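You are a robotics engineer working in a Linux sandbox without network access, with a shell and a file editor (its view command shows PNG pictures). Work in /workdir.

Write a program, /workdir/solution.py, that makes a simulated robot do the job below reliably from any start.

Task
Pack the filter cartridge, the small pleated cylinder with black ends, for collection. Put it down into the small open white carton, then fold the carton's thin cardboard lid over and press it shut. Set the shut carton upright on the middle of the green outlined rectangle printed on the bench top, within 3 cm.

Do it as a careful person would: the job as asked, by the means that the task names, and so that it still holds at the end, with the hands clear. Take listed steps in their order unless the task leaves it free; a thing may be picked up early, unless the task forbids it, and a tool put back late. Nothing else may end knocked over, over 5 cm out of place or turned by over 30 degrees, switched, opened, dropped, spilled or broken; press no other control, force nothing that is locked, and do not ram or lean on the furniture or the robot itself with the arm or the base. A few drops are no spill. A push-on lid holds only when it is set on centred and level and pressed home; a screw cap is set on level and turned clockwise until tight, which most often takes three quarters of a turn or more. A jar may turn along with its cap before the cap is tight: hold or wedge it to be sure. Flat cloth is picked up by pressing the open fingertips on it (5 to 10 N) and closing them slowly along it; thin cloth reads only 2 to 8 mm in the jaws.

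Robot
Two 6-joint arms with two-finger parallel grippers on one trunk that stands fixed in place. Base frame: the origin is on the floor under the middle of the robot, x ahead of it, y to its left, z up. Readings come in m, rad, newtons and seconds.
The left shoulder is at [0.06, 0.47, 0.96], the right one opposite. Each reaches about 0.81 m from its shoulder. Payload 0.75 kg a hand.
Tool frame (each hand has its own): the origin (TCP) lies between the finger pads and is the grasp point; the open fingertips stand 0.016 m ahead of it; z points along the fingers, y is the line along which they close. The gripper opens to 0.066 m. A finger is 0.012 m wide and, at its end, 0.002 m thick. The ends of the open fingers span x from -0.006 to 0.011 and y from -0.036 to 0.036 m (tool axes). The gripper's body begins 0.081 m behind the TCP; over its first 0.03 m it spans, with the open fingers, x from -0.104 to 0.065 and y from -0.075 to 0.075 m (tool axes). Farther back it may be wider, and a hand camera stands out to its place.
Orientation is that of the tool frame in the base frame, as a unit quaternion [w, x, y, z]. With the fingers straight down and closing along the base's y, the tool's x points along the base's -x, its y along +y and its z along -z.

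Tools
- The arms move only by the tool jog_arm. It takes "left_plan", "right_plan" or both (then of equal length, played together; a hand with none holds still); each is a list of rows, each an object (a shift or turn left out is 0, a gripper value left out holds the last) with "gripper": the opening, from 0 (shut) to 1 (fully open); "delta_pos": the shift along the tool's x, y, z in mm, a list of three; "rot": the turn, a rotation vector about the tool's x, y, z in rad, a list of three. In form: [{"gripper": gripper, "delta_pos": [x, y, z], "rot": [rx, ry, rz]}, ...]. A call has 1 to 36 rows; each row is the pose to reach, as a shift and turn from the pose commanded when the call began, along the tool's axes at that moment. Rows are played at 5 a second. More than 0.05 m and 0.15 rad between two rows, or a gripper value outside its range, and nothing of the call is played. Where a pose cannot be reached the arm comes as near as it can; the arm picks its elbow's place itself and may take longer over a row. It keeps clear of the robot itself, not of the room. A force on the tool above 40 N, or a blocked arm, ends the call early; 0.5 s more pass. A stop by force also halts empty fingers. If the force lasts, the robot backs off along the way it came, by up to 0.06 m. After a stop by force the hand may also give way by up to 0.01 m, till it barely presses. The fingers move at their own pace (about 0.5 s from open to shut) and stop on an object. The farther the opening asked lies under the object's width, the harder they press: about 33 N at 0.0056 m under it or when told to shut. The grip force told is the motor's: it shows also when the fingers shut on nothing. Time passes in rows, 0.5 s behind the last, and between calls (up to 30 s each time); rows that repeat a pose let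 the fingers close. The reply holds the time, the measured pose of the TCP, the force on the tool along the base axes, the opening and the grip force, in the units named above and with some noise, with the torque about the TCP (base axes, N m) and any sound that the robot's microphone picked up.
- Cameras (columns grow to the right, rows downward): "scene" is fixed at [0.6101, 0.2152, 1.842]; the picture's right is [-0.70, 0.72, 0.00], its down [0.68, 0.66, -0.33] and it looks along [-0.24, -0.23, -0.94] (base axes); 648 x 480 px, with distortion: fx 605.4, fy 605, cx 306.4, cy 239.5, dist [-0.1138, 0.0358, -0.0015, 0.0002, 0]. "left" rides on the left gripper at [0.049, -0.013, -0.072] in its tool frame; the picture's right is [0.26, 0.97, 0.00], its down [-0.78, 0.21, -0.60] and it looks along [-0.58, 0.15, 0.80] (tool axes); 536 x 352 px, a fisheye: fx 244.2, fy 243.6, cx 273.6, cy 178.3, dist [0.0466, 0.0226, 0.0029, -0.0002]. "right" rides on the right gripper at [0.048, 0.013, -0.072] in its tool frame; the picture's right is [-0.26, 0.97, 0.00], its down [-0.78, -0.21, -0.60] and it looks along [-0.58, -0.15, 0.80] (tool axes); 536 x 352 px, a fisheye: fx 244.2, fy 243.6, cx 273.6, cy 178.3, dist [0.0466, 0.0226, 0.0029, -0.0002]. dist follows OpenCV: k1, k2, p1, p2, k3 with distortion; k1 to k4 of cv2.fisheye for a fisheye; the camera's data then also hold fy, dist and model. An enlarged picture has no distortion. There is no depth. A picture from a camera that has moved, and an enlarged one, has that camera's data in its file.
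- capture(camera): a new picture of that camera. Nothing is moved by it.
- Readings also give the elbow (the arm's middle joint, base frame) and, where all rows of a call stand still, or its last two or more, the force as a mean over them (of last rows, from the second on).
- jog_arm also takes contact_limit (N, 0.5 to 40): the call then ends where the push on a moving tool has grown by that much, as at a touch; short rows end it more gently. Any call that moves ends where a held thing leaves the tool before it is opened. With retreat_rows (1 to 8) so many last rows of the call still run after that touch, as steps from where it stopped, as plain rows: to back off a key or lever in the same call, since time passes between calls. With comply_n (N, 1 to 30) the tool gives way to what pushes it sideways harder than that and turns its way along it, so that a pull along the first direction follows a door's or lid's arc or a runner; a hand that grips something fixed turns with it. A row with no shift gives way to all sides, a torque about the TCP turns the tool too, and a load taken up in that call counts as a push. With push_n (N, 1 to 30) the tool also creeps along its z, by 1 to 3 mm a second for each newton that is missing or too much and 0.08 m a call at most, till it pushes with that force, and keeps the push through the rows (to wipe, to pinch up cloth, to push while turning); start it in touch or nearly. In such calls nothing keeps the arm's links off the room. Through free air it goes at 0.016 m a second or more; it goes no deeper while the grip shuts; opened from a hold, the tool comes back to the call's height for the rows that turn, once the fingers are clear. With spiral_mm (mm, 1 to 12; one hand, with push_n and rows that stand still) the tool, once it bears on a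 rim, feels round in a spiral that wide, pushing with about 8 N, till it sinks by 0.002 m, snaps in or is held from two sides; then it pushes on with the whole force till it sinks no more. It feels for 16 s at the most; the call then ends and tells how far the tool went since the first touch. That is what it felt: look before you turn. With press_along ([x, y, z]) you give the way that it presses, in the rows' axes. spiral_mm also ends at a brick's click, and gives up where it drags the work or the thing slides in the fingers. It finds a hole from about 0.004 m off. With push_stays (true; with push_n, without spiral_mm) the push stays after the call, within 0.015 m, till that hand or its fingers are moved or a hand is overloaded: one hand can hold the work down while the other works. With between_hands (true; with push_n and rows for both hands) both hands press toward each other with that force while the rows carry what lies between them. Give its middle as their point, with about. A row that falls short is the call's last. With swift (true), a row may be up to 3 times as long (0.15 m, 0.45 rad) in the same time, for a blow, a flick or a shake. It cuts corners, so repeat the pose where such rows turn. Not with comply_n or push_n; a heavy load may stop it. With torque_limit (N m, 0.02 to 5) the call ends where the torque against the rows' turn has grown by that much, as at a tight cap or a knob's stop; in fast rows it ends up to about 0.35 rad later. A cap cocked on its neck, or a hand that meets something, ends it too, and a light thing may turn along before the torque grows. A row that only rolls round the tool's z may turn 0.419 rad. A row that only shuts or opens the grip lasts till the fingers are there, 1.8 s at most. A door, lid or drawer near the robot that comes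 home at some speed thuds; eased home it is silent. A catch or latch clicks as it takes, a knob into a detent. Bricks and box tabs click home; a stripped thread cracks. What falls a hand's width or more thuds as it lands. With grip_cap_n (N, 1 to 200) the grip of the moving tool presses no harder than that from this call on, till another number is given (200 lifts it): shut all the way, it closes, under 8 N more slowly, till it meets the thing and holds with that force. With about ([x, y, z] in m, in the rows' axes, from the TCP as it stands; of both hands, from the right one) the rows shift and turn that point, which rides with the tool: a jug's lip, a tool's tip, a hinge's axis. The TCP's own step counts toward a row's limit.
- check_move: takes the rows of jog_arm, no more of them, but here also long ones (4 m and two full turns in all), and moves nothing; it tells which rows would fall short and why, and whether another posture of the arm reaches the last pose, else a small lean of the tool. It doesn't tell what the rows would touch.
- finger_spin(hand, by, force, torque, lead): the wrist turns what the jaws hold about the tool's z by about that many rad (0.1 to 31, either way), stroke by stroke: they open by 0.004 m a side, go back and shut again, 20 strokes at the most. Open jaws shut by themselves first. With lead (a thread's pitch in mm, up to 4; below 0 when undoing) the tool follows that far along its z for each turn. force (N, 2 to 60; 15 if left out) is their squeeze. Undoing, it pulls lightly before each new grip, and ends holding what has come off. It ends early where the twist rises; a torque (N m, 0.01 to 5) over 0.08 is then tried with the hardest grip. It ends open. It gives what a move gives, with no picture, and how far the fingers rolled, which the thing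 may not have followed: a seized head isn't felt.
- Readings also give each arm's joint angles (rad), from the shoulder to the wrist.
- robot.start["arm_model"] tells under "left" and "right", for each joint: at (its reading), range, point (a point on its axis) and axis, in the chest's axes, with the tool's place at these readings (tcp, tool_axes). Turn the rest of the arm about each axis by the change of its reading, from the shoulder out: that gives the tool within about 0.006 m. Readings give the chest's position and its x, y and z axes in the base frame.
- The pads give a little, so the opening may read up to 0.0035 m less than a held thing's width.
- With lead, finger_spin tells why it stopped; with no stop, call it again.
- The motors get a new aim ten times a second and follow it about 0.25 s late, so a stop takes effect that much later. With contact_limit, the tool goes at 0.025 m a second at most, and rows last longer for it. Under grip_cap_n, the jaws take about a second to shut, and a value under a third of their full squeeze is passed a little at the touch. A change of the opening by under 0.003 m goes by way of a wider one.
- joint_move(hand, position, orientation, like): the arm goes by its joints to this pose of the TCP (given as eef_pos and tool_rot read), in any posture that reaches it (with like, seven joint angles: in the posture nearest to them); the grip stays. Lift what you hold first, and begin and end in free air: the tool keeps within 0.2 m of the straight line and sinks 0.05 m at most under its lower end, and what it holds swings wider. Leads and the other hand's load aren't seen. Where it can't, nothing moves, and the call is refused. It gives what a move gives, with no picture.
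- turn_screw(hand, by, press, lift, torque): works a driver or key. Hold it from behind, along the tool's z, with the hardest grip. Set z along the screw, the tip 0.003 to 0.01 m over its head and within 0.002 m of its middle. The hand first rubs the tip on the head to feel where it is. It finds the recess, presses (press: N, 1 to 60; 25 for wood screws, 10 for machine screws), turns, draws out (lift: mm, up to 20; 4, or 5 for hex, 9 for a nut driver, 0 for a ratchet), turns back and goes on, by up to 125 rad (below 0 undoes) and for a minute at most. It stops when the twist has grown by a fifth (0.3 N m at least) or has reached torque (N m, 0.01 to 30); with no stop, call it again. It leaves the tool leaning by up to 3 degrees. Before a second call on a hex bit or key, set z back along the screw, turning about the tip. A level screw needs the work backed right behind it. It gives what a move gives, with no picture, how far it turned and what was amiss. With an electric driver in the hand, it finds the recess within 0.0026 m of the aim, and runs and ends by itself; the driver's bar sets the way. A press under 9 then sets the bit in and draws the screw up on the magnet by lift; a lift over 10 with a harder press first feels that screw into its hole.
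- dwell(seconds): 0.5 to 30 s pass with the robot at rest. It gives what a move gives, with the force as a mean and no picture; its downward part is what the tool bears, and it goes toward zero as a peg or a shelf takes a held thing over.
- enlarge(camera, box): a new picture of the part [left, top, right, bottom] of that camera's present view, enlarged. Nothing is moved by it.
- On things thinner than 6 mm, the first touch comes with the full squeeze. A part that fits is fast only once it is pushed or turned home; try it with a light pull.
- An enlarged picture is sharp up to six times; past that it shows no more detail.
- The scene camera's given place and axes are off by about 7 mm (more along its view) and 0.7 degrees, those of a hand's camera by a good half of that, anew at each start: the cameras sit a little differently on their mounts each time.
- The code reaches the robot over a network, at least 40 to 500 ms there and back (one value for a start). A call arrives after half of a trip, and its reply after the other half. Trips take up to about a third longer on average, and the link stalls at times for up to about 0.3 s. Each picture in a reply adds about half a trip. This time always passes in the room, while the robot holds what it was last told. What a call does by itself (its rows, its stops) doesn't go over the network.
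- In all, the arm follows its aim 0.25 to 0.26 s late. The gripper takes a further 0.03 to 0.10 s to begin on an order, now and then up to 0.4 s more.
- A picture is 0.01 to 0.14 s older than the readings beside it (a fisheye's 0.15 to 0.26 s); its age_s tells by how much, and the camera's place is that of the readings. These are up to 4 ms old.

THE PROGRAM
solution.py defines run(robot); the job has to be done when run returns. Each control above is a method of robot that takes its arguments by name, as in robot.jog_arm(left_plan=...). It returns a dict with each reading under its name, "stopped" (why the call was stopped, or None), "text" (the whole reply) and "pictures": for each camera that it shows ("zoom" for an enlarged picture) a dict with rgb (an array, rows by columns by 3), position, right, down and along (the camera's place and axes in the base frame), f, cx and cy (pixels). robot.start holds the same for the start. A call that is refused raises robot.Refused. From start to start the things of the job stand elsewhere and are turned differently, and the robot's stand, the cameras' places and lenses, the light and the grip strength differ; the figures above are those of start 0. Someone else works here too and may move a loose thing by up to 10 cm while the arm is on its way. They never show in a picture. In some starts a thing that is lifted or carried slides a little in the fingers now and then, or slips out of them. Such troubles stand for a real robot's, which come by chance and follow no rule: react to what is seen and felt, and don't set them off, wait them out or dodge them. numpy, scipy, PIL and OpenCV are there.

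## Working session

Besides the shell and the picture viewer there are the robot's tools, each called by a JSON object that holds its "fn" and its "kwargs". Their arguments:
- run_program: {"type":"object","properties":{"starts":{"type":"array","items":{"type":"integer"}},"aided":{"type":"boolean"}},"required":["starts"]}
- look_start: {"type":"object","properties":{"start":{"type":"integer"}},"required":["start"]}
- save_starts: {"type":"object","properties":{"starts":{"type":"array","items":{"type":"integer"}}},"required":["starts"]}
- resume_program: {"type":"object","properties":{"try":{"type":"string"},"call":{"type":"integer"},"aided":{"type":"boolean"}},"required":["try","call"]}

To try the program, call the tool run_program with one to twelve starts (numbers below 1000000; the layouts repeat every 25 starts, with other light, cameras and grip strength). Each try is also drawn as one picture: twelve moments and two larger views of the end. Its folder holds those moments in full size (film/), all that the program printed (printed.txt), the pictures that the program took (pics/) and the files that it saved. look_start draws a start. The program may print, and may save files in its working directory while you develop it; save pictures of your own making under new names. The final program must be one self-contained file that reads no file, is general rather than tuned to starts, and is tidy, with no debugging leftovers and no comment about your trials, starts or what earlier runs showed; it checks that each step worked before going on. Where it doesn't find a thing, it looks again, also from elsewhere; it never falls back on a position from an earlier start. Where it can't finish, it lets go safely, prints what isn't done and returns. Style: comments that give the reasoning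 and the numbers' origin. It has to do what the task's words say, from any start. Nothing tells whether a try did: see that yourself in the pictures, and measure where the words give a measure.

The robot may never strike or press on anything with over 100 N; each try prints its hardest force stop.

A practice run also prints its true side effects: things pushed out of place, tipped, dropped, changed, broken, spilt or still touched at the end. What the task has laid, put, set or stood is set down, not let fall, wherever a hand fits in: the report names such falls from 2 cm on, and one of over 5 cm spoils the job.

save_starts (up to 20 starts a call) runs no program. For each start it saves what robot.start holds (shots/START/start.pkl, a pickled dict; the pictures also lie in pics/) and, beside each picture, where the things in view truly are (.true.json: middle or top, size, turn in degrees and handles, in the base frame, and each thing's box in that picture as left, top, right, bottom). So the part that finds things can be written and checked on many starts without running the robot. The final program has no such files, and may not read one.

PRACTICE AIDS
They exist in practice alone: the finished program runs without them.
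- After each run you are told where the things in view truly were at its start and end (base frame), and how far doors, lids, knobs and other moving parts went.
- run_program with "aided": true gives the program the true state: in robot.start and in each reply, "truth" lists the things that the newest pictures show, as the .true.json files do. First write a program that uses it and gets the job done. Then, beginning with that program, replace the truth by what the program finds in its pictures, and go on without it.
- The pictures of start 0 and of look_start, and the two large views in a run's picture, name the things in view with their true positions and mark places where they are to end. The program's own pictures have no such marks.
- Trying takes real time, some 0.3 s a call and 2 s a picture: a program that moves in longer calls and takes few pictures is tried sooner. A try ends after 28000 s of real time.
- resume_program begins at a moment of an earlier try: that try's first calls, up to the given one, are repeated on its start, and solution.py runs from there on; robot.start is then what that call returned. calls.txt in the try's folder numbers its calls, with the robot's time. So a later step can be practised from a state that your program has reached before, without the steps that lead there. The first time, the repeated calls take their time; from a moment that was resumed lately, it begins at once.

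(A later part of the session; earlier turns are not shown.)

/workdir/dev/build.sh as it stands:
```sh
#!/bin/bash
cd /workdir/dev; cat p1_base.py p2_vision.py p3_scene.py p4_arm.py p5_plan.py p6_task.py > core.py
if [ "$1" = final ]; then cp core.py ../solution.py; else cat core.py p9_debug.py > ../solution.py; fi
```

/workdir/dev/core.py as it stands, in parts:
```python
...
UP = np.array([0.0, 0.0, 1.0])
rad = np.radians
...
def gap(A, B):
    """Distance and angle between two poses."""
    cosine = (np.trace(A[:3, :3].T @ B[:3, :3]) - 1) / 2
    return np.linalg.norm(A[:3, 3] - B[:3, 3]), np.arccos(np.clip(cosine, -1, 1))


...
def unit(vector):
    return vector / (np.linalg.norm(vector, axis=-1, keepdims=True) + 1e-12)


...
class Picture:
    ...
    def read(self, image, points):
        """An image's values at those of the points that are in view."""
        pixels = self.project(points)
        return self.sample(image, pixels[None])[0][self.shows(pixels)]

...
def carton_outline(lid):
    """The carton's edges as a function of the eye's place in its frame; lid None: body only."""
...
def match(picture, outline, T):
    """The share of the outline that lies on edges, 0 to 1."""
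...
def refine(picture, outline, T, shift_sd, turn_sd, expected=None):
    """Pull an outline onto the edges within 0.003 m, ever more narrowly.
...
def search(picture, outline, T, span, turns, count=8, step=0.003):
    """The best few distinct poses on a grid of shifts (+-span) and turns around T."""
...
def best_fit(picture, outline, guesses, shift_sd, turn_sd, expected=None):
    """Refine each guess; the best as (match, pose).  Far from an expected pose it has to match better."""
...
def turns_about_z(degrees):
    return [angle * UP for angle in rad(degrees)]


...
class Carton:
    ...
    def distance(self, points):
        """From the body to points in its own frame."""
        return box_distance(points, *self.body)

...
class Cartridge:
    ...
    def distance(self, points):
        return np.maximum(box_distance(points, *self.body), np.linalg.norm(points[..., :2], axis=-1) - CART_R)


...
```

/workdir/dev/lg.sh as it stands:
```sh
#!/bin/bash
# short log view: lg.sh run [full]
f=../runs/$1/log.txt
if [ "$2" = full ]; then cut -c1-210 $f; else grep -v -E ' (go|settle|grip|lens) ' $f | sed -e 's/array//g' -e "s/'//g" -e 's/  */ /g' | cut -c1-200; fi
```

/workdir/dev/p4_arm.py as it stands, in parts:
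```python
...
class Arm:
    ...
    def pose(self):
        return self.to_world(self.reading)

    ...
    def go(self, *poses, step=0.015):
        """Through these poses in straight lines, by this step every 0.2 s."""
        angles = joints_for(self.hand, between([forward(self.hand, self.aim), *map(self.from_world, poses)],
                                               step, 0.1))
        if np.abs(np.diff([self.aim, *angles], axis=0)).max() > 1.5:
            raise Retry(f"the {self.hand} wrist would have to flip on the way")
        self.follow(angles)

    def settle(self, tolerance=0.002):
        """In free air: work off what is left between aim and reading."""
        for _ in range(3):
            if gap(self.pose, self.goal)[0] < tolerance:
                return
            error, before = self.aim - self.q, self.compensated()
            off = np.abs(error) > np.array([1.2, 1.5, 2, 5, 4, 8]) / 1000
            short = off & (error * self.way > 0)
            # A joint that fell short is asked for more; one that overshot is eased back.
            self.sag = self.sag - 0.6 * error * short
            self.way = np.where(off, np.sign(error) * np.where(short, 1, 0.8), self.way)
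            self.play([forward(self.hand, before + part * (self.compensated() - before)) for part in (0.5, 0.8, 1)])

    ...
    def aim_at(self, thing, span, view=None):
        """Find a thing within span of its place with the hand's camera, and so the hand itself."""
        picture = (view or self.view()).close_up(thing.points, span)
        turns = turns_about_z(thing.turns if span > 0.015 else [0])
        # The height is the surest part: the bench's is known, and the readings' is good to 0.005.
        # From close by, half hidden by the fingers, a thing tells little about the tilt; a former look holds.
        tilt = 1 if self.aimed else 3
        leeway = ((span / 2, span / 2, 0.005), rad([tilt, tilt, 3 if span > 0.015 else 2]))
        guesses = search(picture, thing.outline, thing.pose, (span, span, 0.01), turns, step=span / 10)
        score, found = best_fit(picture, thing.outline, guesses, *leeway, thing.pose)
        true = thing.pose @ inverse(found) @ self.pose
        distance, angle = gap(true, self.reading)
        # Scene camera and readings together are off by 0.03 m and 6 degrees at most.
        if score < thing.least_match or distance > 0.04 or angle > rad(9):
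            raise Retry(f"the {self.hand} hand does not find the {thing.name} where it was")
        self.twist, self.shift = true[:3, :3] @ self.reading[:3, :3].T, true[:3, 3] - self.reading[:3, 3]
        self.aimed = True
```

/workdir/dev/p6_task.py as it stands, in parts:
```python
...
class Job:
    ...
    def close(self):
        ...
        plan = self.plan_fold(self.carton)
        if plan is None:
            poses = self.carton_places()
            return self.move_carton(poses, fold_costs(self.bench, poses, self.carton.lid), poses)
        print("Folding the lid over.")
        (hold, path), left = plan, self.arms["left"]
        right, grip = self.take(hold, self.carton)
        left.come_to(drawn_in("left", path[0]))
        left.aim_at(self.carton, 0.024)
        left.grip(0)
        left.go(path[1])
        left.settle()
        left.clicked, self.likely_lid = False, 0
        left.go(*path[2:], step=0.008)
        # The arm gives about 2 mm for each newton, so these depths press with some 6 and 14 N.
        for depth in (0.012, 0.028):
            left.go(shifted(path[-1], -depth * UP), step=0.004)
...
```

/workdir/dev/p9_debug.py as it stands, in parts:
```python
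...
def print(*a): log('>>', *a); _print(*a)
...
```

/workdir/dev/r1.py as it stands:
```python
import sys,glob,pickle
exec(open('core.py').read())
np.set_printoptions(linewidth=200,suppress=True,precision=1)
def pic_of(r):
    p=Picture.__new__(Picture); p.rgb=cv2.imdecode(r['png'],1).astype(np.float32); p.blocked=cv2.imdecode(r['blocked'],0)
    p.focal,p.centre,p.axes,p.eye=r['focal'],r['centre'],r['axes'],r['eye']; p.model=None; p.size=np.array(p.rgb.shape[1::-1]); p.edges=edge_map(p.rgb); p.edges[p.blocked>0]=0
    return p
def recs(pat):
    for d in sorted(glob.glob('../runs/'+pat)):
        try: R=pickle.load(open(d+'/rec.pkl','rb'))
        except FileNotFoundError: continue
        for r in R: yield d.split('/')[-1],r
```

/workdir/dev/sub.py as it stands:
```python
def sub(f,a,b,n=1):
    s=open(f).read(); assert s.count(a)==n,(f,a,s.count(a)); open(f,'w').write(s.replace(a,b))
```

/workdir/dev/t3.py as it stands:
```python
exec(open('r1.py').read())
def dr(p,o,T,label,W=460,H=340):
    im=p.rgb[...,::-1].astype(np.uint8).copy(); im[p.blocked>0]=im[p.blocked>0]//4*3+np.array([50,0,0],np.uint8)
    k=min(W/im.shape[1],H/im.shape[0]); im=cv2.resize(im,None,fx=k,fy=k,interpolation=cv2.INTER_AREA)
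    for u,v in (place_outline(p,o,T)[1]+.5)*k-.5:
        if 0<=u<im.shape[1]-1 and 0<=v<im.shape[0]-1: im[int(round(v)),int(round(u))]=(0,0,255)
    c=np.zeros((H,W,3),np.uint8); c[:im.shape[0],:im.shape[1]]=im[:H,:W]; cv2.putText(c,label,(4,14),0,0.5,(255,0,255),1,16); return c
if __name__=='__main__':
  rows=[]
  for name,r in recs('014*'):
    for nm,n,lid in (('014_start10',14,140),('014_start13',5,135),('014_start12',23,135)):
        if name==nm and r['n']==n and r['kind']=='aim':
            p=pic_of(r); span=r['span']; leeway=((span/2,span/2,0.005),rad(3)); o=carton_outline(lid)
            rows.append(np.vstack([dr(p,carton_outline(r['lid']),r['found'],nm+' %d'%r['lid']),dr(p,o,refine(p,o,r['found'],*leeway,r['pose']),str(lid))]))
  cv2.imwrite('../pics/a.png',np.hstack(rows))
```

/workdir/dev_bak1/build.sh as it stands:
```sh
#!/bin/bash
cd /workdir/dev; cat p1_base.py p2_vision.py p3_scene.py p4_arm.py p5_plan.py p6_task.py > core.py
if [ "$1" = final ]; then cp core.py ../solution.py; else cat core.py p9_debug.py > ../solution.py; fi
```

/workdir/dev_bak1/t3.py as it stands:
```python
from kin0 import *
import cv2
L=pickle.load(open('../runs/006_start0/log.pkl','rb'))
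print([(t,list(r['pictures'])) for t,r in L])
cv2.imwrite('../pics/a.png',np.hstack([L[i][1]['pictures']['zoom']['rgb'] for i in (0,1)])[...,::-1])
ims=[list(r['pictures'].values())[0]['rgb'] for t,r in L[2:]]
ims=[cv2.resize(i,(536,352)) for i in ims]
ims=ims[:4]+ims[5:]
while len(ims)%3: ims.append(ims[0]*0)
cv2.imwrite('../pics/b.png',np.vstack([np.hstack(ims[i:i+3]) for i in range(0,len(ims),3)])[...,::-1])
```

```bash
cd /workdir/dev; export OMP_NUM_THREADS=1 OPENBLAS_NUM_THREADS=1; cat > t32.py <<'E'
exec(open('t3.py').read().split("if __name__")[0])
import time
def fit(p,r,span,zspan,zsd,count,step,tilts):
    o=carton_outline(r['lid'])
    side=unit(np.cross(UP,r['pose'][:3,3]-p.eye))
    turns=[a+rad(b)*side for a in turns_about_z((-4,0,4)) for b in tilts]
    leeway=((span/2,span/2,zsd),rad(3))
    G=search(p,o,r['pose'],(span,span,zspan),turns,step=step,count=count)
    F=[refine(p,o,T,*leeway,r['pose']) for T in G]
    F=[(match(p,o,T),T) for T in F]
    merit=lambda f:f[0]-0.012*np.sum(np.square((f[1]-r['pose'])[:3,3]/leeway[0]))
    b=max(F,key=merit); others=[merit(f) for f in F if gap(f[1],b[1])[0]>0.012]
    return b[0],b[1],merit(b)-max(others,default=0)
def one(d):
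    out=[]
    for _,r in recs(d):
        if r['kind']=='aim' and r['span']==0.024 and not r['holding']:
            p=pic_of(r); lever=np.linalg.norm((p.eye-r['pose'][:3,3])[:2]); z=0.01+0.1*lever
            row=[int(d[:3]),int(d[9:]),r['n']]
            for span,count,tilts in ((0.03,12,(0,)),(0.036,16,(0,)),(0.036,16,(-3,0,3))):
                t=time.time(); s,T,m=fit(p,r,span,z,z/2,count,0.003,tilts); t=time.time()-t
                row+=[s*100,m*100,*(T-r['pose'])[:3,3]*1e3]
            out.append(row+[t])
    return out
from multiprocessing import Pool
A=np.array(sum(Pool(2).map(one,[d.split('/')[-1] for d in sorted(glob.glob('../runs/01[4-8]*')+glob.glob('../runs/020*'))]),[])); pickle.dump(A,open('t32.pkl','wb'))
np.set_printoptions(precision=0,threshold=9999); print(A[:,:-1].round().astype(int)); print(A[:,-1].max())
E
python t32.py
```

```text
[[ 14  10  27  60  11   3  17 -13  60  11   3  17 -13  60  11   3  17 -13]
 [ 14  11  23  57  23  -1  -1   0  57   5  -1  -1   0  57   7  -1  -1   0]
 [ 14  12  23  55   9  -3   3   0  55   8  -3   3   0  55  12  -3   3   0]
 [ 14  13  17  53  19 -10   7  -9  54  18 -10   7  -9  54  16 -10   7  -9]
 [ 14   8  13  56  16   7  10   1  56  12   7  10   1  56  10   7  10   1]
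 [ 14   9  31  57  14  -8  10 -13  57  11  -8  10 -13  57  11  -8  10 -13]
 [ 14   9  38  57   4  -1  -9   3  57   4  -1  -9   2  61   9   2 -10  -4]
 [ 15  39  17  56  23   6  13  -2  56  14   6  13  -2  57   7   7  13  -2]
 [ 15  40  16  49   5   0   3  -3  49   5   0   3  -3  49   5   0   3  -3]
 [ 15  41  34  57  17   0   0  -7  57  12   0   0  -7  57  17   0   0  -7]
 [ 15  42  17  62  15  -7  -1  -9  62  14  -7  -1  -9  62  14  -7  -1  -9]
 [ 15  44  21  54   6   4   8   0  54   5   4   8   0  54  11   4   8   0]
 [ 15  46  30  61  14   0   0   5  61  12   0   0   5  61  11   0   0   5]
 [ 15  47  20  61  14  -2   5 -12  61  18  -2   5 -12  61  13  -2   5 -12]
 [ 15  48  26  59  15  14  -9  10  59  14  14  -9  10  59  12  14  -9  10]
 [ 15  49  37  60  23  -6  13 -11  60  21  -6  13 -11  60  14  -6  13 -11]
 [ 16  14  28  60   4   5  11  -2  60   4   5  11  -2  60   4   5  11  -2]
 [ 16  17  25  54   6  -8  -1 -10  54   6  -8  -1 -10  54   6  -8  -1 -10]
 [ 16  22  28  57  15  -7   7 -14  57  13  -7   7 -14  57  13  -7   7 -14]
 [ 16  24  31  55  16  -7   9 -13  55  15  -7   9 -13  55  13  -7   9 -13]
 [ 17  14 137  60  15   3  11  -2  60  15   3  11  -2  60   8   3  11  -2]
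 [ 17  17  47  57  12  -8  -2  -9  57   9  -8  -2  -9  57   7  -8  -2  -9]
 [ 17  24  82  57   7  -2   8  -9  57   7  -2   8  -9  58  16  -2   8  -9]
 [ 18  50  26  58  22  -1   1  -4  58  15  -1   1  -4  58  15  -1   1  -4]
 [ 18  51  17  59  14  -1  21 -17  59  10  -1  21 -17  59  10  -1  21 -17]
 [ 18  53  19  59  15 -10  -3  -2  59  14 -10  -3  -2  59  11 -10  -3  -2]
 [ 18  55  18  62  17 -15  -1 -11  62  17 -15  -1 -11  62  18 -15  -1 -11]
 [ 18  57  23  60  18  -4  21 -23  60  12  -4  21 -23  60  12  -4  21 -23]
 [ 18  65  22  54  11  -2   5  -2  54  11  -2   5  -2  54  10  -2   5  -2]
 [ 18  68  16  57  23  -5   0  -1  57  15  -5   0  -1  57  18  -5   0  -1]
 [ 18  69  17  56  18   0   9  -1  56  17   0   9  -1  56   7   0   9  -1]
 [ 18  70  27  60  16  -5   8  -2  60   5  -5   8  -2  60   4  -5   8  -2]
 [ 18  71  17  54   6   1   0   4  54   5   1   0   4  54   5   1   0   4]
 [ 18  73  37  57  13 -10   1  -8  57  13 -10   1  -8  57  15 -10   1  -8]
 [ 20  52  22  56   9  -5   4  -8  56   9  -5   4  -8  56   9  -5   4  -8]
 [ 20  54  22  53  17  -5   9  -5  53  16  -5   9  -5  53   8  -5   9  -5]
 [ 20  56  22  62  17  -1  -8  12  62  17  -1  -8  12  62  10  -1  -8  12]
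 [ 20  58  13  55  12   6  10   0  55  12   6  10   0  49   7   6  10   0]
 [ 20  59  21  60  15  -8  11 -14  60  15  -8  11 -14  60  14  -8  11 -14]
 [ 20  60  32  58  12   0  28 -27  58  12   0  28 -27  58  13   0  28 -27]
 [ 20  60  38  62  16   2  29 -27  62  16   2  29 -27  62  17   2  29 -27]
 [ 20  60  49  48   3  25  26  17  48   5  25  26  17  48   5  25  26  17]
 [ 20  60  55  56  18  15  26 -27  56  20  15  26 -27  56  20  15  26 -27]
 [ 20  60  67  54   6   4  35 -19  54   4   4  35 -19  58  10   4  34 -19]
 [ 20  60  73  50   6  35   7  12  59   8   5  34 -21  58   6   5  34 -21]
 [ 20  60  84  62  17   2  18   1  62  16   2  18   1  62  16   2  18   1]
 [ 20  61  30  58  17  -2   1   3  58  17  -2   1   3  58  16  -2   1   3]
 [ 20  62  17  60  16  -2   1  -5  60  16  -2   1  -5  60   5  -2   1  -5]
 [ 20  63  26  54  17  -9  10  -9  53  18  -9   9  -9  55  18  -9  10  -9]
 [ 20  66  21  59   6  21  -3   1  59   7  21  -3   1  59   6  21  -3   1]
 [ 20  67  18  58  15  -4   0  -8  58  14  -4   0  -8  58  11  -4   0  -8]
 [ 20  72  22  62  12  -6   6 -10  62  10  -6   6 -10  62  24  -7   6 -10]]
0.7525362968444824
```

```bash
cd /workdir/dev; export OMP_NUM_THREADS=1 OPENBLAS_NUM_THREADS=1; cat > t33.py <<'E'
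exec(open('t3.py').read().split("if __name__")[0])
import time
def fit(p,r,span,count):
    o=carton_outline(r['lid']) if r['name']=='carton' else cartridge_outline
    leeway=((span/2,span/2,0.005),rad([1,1,2]))
    G=search(p,o,r['pose'],(span,span,0.01),[0*UP],step=span/10,count=count)
    return best_fit(p,o,G,*leeway,r['pose'])
def one(d):
    out=[]
    for _,r in recs(d):
        if r['kind']=='aim' and r['span']<0.015:
            p=pic_of(r)
            row=[int(d[:3]),int(d[9:]),r['n'],r['name']=='carton',r['holding'],r['ok']]
            for span,count in ((0.01,8),(0.015,12),(0.02,16)):
                s,T=fit(p,r,span,count)
                row+=[s*100,*(T-r['pose'])[:3,3]*1e3]
            out.append(row)
    return out
from multiprocessing import Pool
A=np.array(sum(Pool(2).map(one,[d.split('/')[-1] for d in sorted(glob.glob('../runs/01[5-8]*')+glob.glob('../runs/020*'))]),[])); pickle.dump(A,open('t33.pkl','wb'))
np.set_printoptions(precision=0,threshold=9999); print(len(A), np.percentile(np.abs(A[:,15:17]).max(1),[50,90,97,100]))
ch=(np.abs(A[:,7:10]-A[:,15:18]).max(1)>2.5)|(np.abs(A[:,7:10]-A[:,11:14]).max(1)>2.5)
print(A[ch].round().astype(int))
E
python t33.py
```

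```text
267 [ 1.  9. 13. 19.]
[[ 15  48  11   0   0   0   8  -7   7   1   9   6  10  -1   8  -9  10  -2]
 [ 15  48  20   1   1   1  63   2   1   5  62   1  -1   1  62   1  -1   1]
 [ 16  22  11   1   0   1  49   1   1   1  49  -1   3  -2  49   1   1   1]
 [ 16  22  15   1   0   0  13   2  -9   0  13  11  -7   2  16 -12 -13  -3]
 [ 16  22  23   1   1   1  60  -1   0   2  59   2   1   0  60  -1   0   2]
 [ 16  24  16   0   0   0   8  -4   2  -1   8  -7  -1   0   9  -7  -1   1]
 [ 17  14   3   0   0   0  10   6  -4  -3  11   5  -7  -1  10   5  -6   0]
 [ 18  50   3   1   0   0  10   0   5  -6   9   1   5  -6  11  14   4   2]
 [ 18  55  12   1   1   1  56   1  -1   1  58  -2   0   7  58  -2   0   7]
 [ 18  65   3   1   0   0  12  -2   1  -5  13  -4   2  -4  16  -5  16   1]
 [ 18  66  11   1   1   1  56   2  -1   0  57   2   0   0  57   2  -2  -9]
 [ 18  70   8   1   0   1  68   2   0   0  71  -1   0   0  68   1   0   0]
 [ 18  73  11   0   0   0   9   3   2   3   8   3   4   1  10 -12   5   0]
 [ 18  73  31   1   1   1  54   1   0   1  57  -2   1   7  57  -2   1   6]
 [ 20  52   7   0   0   0  11   0  -5   2  11   0  -6   2  10   0   4   2]
 [ 20  54   7   0   0   0   7  -7  -3   1   9  -9 -11   3   7  -4 -10   0]
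 [ 20  54  16   1   1   1  68   0   0   0  69   1   0  -3  68   0   0   0]
 [ 20  56   3   1   0   1  44  -1  -1   0  45  -2  -1   0  44   1  -4  -1]
 [ 20  60   3   1   0   0  16  -7   4  -4  14  -2  11  -2  12  19  -1   0]
 [ 20  60  59   1   0   1  59  12  -9   5  63  -5 -18   0  63  -5 -18   0]
 [ 20  61  16   1   1   1  68   1   0  -3  72   0   0   0  69   1   1  -3]
 [ 20  63   7   0   0   0   9  -5   5   1   8  -9   3  -1   9 -16  -1   1]
 [ 20  66  15   1   0   1  52   0   0  -3  52   0   0  -3  57   0   1  -9]]
```

```bash
cd /workdir/dev; for s in 52 54 56 63; do echo == $s; ./lg.sh 020_start$s | grep -E "SURVEY|Looking" | cut -c1-110 | head -5; done; for d in ../runs/020_*; do echo $d $(grep -A12 "in_hand" $d/log.txt | tail -8 | grep -E "grip|go" | sed -E 's/.*(go|grip) (left|right) at .* err (\[[^]]*\]).* op ([0-9.]+).*/\1 \3 \4;/' | tr -s ' '); done | cut -c1-250
```

```text
== 52
 4.0 SURVEY carton [433.6 -3.8] -58 130 cart [390.2 242.1] True packed False shut False mark [ 466.2 -163.7] 
 48.6 SURVEY carton [460.9 99. ] 14 130 cart [390.2 242.1] True packed False shut False mark [ 466.2 -163.7] 
 61.1 >> Looking again: the left hand does not find the cartridge where it was.
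 66.5 SURVEY carton [461. 99.] 14 130 cart [403.7 179.4] True packed False shut False mark [ 466.2 -163.7] 
115.8 SURVEY carton [461.6 99. ] 14 130 cart [463.9 98.1] True packed True shut False mark [ 466.2 -163.7] 
== 54
 4.1 SURVEY carton [310.1 34. ] -95 130 cart [404. 171.2] True packed False shut False mark [ 370.2 -209.2] 
 57.2 SURVEY carton [363.7 62.7] 106 130 cart [404.1 171.1] True packed False shut False mark [ 370.2 -209.2] 
 70.8 >> Looking again: the left hand does not find the cartridge where it was.
 75.5 SURVEY carton [363.8 62.6] 106 130 cart [324.4 175. ] True packed False shut False mark [ 370.2 -209.2] 
127.1 SURVEY carton [363.7 63.2] 106 130 cart [365.2 64.1] True packed True shut False mark [ 370.2 -209.2] 
== 56
 2.7 SURVEY carton [356.4 117.7] -167 130 cart [409.7 208.4] True packed False shut False mark [ 366.6 -157.4]
 49.8 SURVEY carton [440.6 77.3] 88 130 cart [409.7 208.4] True packed False shut False mark [ 366.6 -157.4] 
 63.0 >> Looking again: the left hand does not find the cartridge where it was.
 68.5 SURVEY carton [440.7 77.4] 88 130 cart [496.6 235.5] True packed False shut False mark [ 366.6 -157.4] 
119.9 SURVEY carton [440.5 78.7] 87 130 cart [444.6 81.5] True packed True shut False mark [ 366.6 -157.4] 
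== 63
 4.1 SURVEY carton [415.2 40.7] -22 130 cart [457.3 132.3] True packed False shut False mark [ 465.4 -180.6] 
 51.9 SURVEY carton [462.1 281.6] -0 130 cart [457.3 132.3] True packed False shut False mark [ 465.4 -180.6] 
 65.8 >> Looking again: the left hand does not find the cartridge where it was.
 71.1 SURVEY carton [462. 281.9] -0 130 cart [413.5 177.5] True packed False shut False mark [ 465.4 -180.6] 
118.6 SURVEY carton [461.9 282. ] 0 130 cart [460.4 283. ] True packed True shut False mark [ 465.4 -180.6] 
../runs/020_start52 grip [ 0.5 2.2 -5.8] 40.5; go [ 2.8 1.4 -0.6] 40.5; grip [ 2.4 1. -0.5] 52.5; grip [-2.4 0.7 1.7] 65.5;
../runs/020_start54 grip [0.4 0.6 1.5] 41.5; go [-0.5 -0. 3.5] 41.5; grip [-0.5 -0. 3.4] 52.6; grip [-2.2 -0.6 1.5] 65.5;
../runs/020_start56 grip [1.9 1.1 2.2] 40.5; go [1.3 1.4 5.2] 40.5; grip [0.8 0. 6.1] 52.7; grip [-2.4 -0.2 2.1] 65.6;
../runs/020_start58 grip [-1.2 -0.7 1.1] 40.6; go [-0.9 -1.1 -0.2] 40.6; grip [-0.8 -1.1 0.1] 52.5; grip [-3.3 0. 2.7] 65.5;
../runs/020_start59 grip [ 1.8 0.9 -2.1] 40.9; go [-0. 0.8 -1.5] 40.9; grip [ 0.2 0.7 -1.1] 53.1; grip [-3.6 0. 2.2] 66.0;
../runs/020_start60 grip [ 1.9 -0.5 2.8] 40.5; go [ 0.9 1.4 -2. ] 40.2; grip [1. 1.4 0.1] 53.2; grip [-2.1 1.7 1.6] 65.9;
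../runs/020_start61 grip [ 0.5 -0.9 4.6] 41.7; go [-0.8 -1.7 -2. ] 41.7; grip [-1.2 -1.8 0.1] 52.6; grip [-2.7 -0.3 2.9] 65.7;
../runs/020_start62 grip [-2.3 1.3 -2.5] 40.6; go [-0.3 -0.4 -3.1] 40.6; grip [ 0.4 -0.4 -2.6] 52.5; grip [-4. 1.3 2.3] 65.5;
../runs/020_start63 grip [-0. 0.2 -2.7] 40.5; go [ 0.4 -0.3 -0.7] 40.5; grip [ 0.7 -0. 0.5] 53.5; grip [-3. -0.1 2.6] 65.9;
../runs/020_start66 grip [ 0.9 -0.6 -2. ] 39.4; go [ 0.3 -0.3 1.3] 39.4; grip [-0.2 -0. 2.4] 53.3; grip [-2.8 -0.1 4.4] 66.0;
../runs/020_start67 grip [ 0.1 1.4 -3. ] 40.2; go [ 0.8 -0.1 -5.2] 40.2; grip [ 0.7 -0.7 -4. ] 53.0; grip [-2.4 0.2 1.2] 65.9;
../runs/020_start72 grip [ 1.2 2.1 -1.7] 40.6; go [ 1. 0.1 -0.5] 40.6; grip [1. 0.1 0.9] 52.5; grip [-3.3 -0.2 2.2] 65.5;
```

```bash
cd /workdir/dev; export OMP_NUM_THREADS=1 OPENBLAS_NUM_THREADS=1; python - <<'E'
from sub import sub
sub('p4_arm.py','''        # The height is the surest part: the bench's is known, and the readings' is good to 0.005.
        # From close by, half hidden by the fingers, a thing tells little about the tilt; a former look holds.
        tilt = 1 if self.aimed else 3
        leeway = ((span / 2, span / 2, 0.005), rad([tilt, tilt, 3 if span > 0.015 else 2]))
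        guesses = search(picture, thing.outline, thing.pose, (span, span, 0.01), turns, step=span / 10)
''','''        # The bench's height is known, but until a first look has shown the hand's tilt, that
        # moves the thing up or down by up to a tenth of its level distance.  Later looks are
        # from close by, where the thing tells little about the tilt, so the first one holds.
        level = np.linalg.norm((thing.pose[:3, 3] - picture.eye)[:2])
        height, tilt = (0.01, 1) if self.aimed else (0.01 + 0.1 * level, 3)
        leeway = ((span / 2, span / 2, height / 2), rad([tilt, tilt, 3 if span > 0.015 else 2]))
        guesses = search(picture, thing.outline, thing.pose, (span, span, height), turns, 16, min(span / 10, 0.003))
''')
sub('p6_task.py','''        for _ in range(3):
            arm.go(hold.near)
            arm.settle(tolerance)
            arm.aim_at(thing, 0.01)
''','''        for span in (0.018, 0.01, 0.01):
            arm.go(hold.near)
            arm.settle(tolerance)
            arm.aim_at(thing, span)
''')
sub('p6_task.py','left.aim_at(self.carton, 0.024)','left.aim_at(self.carton, 0.036)')
E
cat s1.py | head -120
```

```text
# offline planner simulation
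import sys,pickle,json,time,glob
exec(open('core.py').read())
np.set_printoptions(linewidth=200,suppress=True,precision=2)
def tru(s):
    d=json.load(open(f'../shots/{s}/pics/000_scene.true.json')); return {t['name']+('_top' if 'top' in t else ''):t for t in d['things']}
class FakeBench(Bench):
    def __init__(s,mark,things):
        g=bench_grid(CELL); s.to_edge=np.min(g[...,:2]-(mark[:2,3]-[0.082,0.1065]),axis=2); t=np.zeros(g.shape[:2],np.uint8)
        for c,h in things: t|=np.all(np.abs(g[...,:2]-c)<h,axis=2)
        s.to_things=CELL*cv2.distanceTransform(1-t,cv2.DIST_L2,5)
def world(s):
    d=pickle.load(open(f'../shots/{s}/start.pkl','rb')); tr=tru(s); p=Picture(d['pictures']['scene']); M=pose(rot_z(np.pi/2),tr['green pick-up mark_top']['top'])
    # tray front from the red pixels
    g=bench_grid(CELL); top=p.sample(p.rgb,p.project(g)); red=(top[...,0]>1.7*top[...,1])&(top[...,0]>60)&(np.abs(g[...,1]-M[1,3])<0.08); x=np.percentile(g[...,0][red],0.5) if red.sum()>20 else 0.68
    things=[((x+0.1,M[1,3]+0.12),(0.1,0.245)),((x+0.04,M[1,3]+0.43),(0.04,0.04)),((x+0.14,M[1,3]+0.66),(0.14,0.15))]
    b=tr['small white carton']; c=tr.get('filter cartridge',{'centre':[0.33,0.21]})
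    return d,M,FakeBench(M,things),Carton(carton_at(b['centre'],rad(b['yaw'])),130),Cartridge(standing_at(c['centre']))
class Sim(Job):
    def __init__(s,bench,mark,carton,cart):
        s.bench,s.mark,s.carton,s.cartridge=bench,mark,carton,cart; s.packed=s.shut=s.delivered=s.bold=False; s.log=[]; s.tried=[]; s.unsuited=[]
    def d(s,h,route,goal,T): return '%s w%.0f t%.0f c%.1f n%d h%.0f ->(%.2f,%.2f,%.0f)'%(h.hand[0],h.width*1e3,np.degrees(np.arcsin(-h.pose[2,0])),h.cost,len(route),(route[0]-T)[2,3]*1e3,*goal[:2,3],np.degrees(wrap(bearing(goal[:3,1])-np.pi/2)))
    def move(s,thing,plan):
        if plan is None: return False
        s.log.append(thing.name[:5].upper()+' '+s.d(*plan,thing.pose)); goal=shifted(plan[2],[*s.rng.normal(0,0.003,2),0])
        if thing.name=='carton':
            s.carton=Carton(goal@pose(rot_z(s.rng.normal(0,0.03)),0),thing.lid)
            if s.packed: s.cartridge=Cartridge(standing_at(goal[:2,3],BENCH_Z+FLOOR))
            if s.shut and s.off_centre()<0.02: s.delivered=True
        else: s.cartridge=Cartridge(standing_at(goal[:2,3]) if lean(goal)<0.7 else goal)
        return True
    def insert(s,*plan): s.log.append('IN '+s.d(*plan,s.cartridge.pose)[:-17]); s.packed=True; s.unsuited=[]; s.cartridge=Cartridge(plan[2]); return True
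    def close(s):
        plan=s.plan_fold(s.carton)
        if plan is None: return Job.close(s)
        s.shut=True; s.carton=Carton(s.carton.pose,0); p=s.plan(s.carton,[plan[0]],s.on_mark(),0,None); s.log.append('FOLD c%.1f %.1f '%(plan[0].cost,strain('left',plan[1]).max())+('deliver %.0f n%d'%(np.degrees(bearing(p[2][:3,0])),len(p[1])) if p else 'NO-DELIVER')); s.delivered=p is not None; return True
def one(a):
    s,mode=a; d,M,B,C,K=world(s%25); rng=np.random.default_rng(s)
    def ok(xy,r): return B.at(B.to_edge,xy)>r-0.025 and B.at(B.to_things,xy)>r
    for _ in range(999):
        C2,K2=C,K; v=rng.uniform(0.03,0.1)*rot_z(rng.uniform(0,7))[:2,0]
        if mode=='carton': C2=Carton(carton_at(C.pose[:2,3]+v,rng.uniform(0,7)),130)
        if mode=='cart': K2=Cartridge(standing_at(K.pose[:2,3]+v))
        if mode=='lying': K2=Cartridge(lying_at((K.pose[:2,3]+C.pose[:2,3])/2+v,rng.uniform(0,7)))
        if mode=='' or (C2 is C or ok(C2.pose[:2,3],0.05)) and ok(K2.pose[:2,3],0.025) and box_distance(apply(inverse(C2.pose),K2.points),*C2.body).min()>0.005: break
    J=Sim(B,M,C2,K2); J.rng=rng; t=time.time()
    if mode=='shut': J.packed=J.shut=True; J.carton=Carton(carton_at(C.pose[:2,3],rng.uniform(0,7)),0); J.cartridge=Cartridge(standing_at(C.pose[:2,3],BENCH_Z+FLOOR))
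    if mode=='packed': J.packed=True; J.carton=Carton(carton_at(C.pose[:2,3],rng.uniform(0,7)),130); J.cartridge=Cartridge(standing_at(C.pose[:2,3],BENCH_Z+FLOOR))
    head='%d (%.2f,%.2f,%.0f) k(%.2f,%.2f) '%(s,*J.carton.pose[:2,3],np.degrees(bearing(J.carton.pose[:3,0])),*K2.pose[:2,3])
    for i in range(10):
        if J.delivered: break
        ok=(J.deliver if J.shut else J.close if J.packed else J.pack)()
        if not ok and J.bold: J.log.append('STUCK'); break
        J.bold=not ok
        if J.bold: J.log.append('bold')
    return head+' | '.join(J.log)+' %.0fs'%(time.time()-t),J.delivered,len(J.log)
if __name__=='__main__':
    from multiprocessing import Pool
    cv2.setNumThreads(1)
    R=Pool(2).map(one,[(s,sys.argv[2] if len(sys.argv)>2 else '') for s in eval(sys.argv[1])],1)
    lim=int(sys.argv[3]) if len(sys.argv)>3 else 0
    for o,ok,n in R:
        if not ok or n>lim: print(o)
    print(sum(r[1] for r in R),len(R),np.bincount([r[2] for r in R]))
```

```bash
cd /workdir/dev; export OMP_NUM_THREADS=1 OPENBLAS_NUM_THREADS=1; ./build.sh; for m in carton cart lying shut packed; do echo == $m; timeout 280 python s1.py "range(50)" $m 7 | cut -c1-330; done 2>&1 | tail -60
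```

```text
== carton
50 50 [ 0  0  0 37  9  4]
== cart
50 50 [ 0  0  2 31 14  3]
== lying
7 (0.38,0.12,-24) k(0.45,0.17) CARTO l w2 t0 c0.2 n8 h16 ->(0.36,0.08,15) | CARTO l w2 t0 c0.2 n6 h16 ->(0.36,0.10,30) | CARTO l w2 t15 c0.3 n7 h16 ->(0.40,0.06,30) | CARTR l w36 t45 c0.9 n14 h32 ->(0.40,0.26,-152) | CARTR l w36 t-45 c0.0 n18 h32 ->(0.40,0.26,-90) | CARTO l w2 t15 c0.3 n10 h16 ->(0.36,0.12,90) | IN l w36 t0 c0.0
13 (0.42,0.06,-22) k(0.52,0.07) CARTO l w2 t15 c0.3 n16 h16 ->(0.46,0.16,45) | CARTO l w2 t15 c0.3 n7 h16 ->(0.46,0.16,75) | CARTO l w2 t45 c0.6 n15 h16 ->(0.46,-0.02,105) | CARTO r w2 t-15 c1.2 n7 h16 ->(0.46,-0.06,90) | CARTO r w2 t-45 c0.2 n7 h16 ->(0.46,-0.02,75) | CARTO r w2 t-45 c0.2 n8 h16 ->(0.46,-0.08,75) | CARTO r w2 t
32 (0.38,0.12,-24) k(0.33,0.22) CARTO l w2 t0 c0.2 n9 h16 ->(0.38,0.12,30) | CARTO l w2 t0 c0.2 n7 h16 ->(0.36,0.08,15) | CARTR l w36 t45 c0.0 n7 h32 ->(0.38,0.24,-156) | CARTR l w36 t15 c0.3 n9 h32 ->(0.42,0.30,-145) | CARTR l w36 t-35 c0.0 n18 h32 ->(0.42,0.30,-75) | CARTO l w2 t0 c0.2 n11 h16 ->(0.36,0.14,90) | IN l w36 t0 c0
49 50 [ 0  0  0  1 13 24  8  1  2  0  1]
== shut
50 50 [ 0 48  2]
== packed
50 50 [ 0 14 30  6]
```

```bash
cd /workdir/dev; grep -h "in_hand" ../runs/0{14,15,16,17,18,20}_*/log.txt | tr -d '[]' | awk '{m=0; for(i=5;i<=7;i++){v=$i<0?-$i:$i; if(v>m)m=v}; r=0; for(i=8;i<=10;i++){v=$i<0?-$i:$i; if(v>r)r=v}; print int(m), int(r), $0}' | sort -k1,1nr | head -8;  grep -h "in_hand" ../runs/0{14,15,16,17,18,20}_*/log.txt | tr -d '[]' | awk '{r=0; for(i=8;i<=10;i++){v=$i<0?-$i:$i; if(v>r)r=v}; print int(r), $0}' | sort -k1,1nr | head -5; grep -l "stopped" ../runs/0*/printed.txt | head; grep -h "Looking again" ../runs/0{14,15,16,17,18,20}_*/printed.txt | sort | uniq -c | sort -nr; ls ../runs/020_start60
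```

```text
3 0  42.8 in_hand 6 0.44 0.6 0.9 3.  -0.1 -0.4  0. 
2 0  40.3 in_hand 4 0.47 0.4 0.8 2.8  0.1 -0.4  0. 
2 0  71.3 in_hand 8 0.51 -0.5  2.3 -0.6  0.  -0.1  0.6
2 0  73.9 in_hand 10 0.52 -0.5  2.3 -0.5  0.1 -0.1 -0.4
2 5  91.8 in_hand 22 0.60 -2.   0.5  0.8 -0.4  5.3 -0.1
2 6  40.2 in_hand 4 0.60 -2.5  1.6 -0.  -2.4 -6.4 -0.6
2 6  45.6 in_hand 6 0.62 -2.5  1.1  0.  -2.4 -6.4 -0.6
2 6  93.8 in_hand 13 0.55 -2.7  2.2  0.4 -1.1 -6.6 -0.2
6  40.2 in_hand 4 0.60 -2.5  1.6 -0.  -2.4 -6.4 -0.6
6  45.6 in_hand 6 0.62 -2.5  1.1  0.  -2.4 -6.4 -0.6
6  93.8 in_hand 13 0.55 -2.7  2.2  0.4 -1.1 -6.6 -0.2
6  96.9 in_hand 15 0.54 -2.7  2.1  0.4 -1.1 -6.5 -0.2
5  87.7 in_hand 20 0.62 -1.8  0.8  0.8 -0.4  5.3 -0.1
../runs/003_start0/printed.txt
     26 Looking again: the right hand does not find the carton where it was.
     24 Looking again: the rectangle, the carton or the cartridge is not to be seen.
     13 Looking again: the left hand does not find the carton where it was.
      9 Looking again: the left hand does not find the cartridge where it was.
      1 Looking again: the lid is not down.
calls.txt
dbg.pkl
film
film.png
log.txt
pics
printed.txt
rec.pkl
solution.py
```

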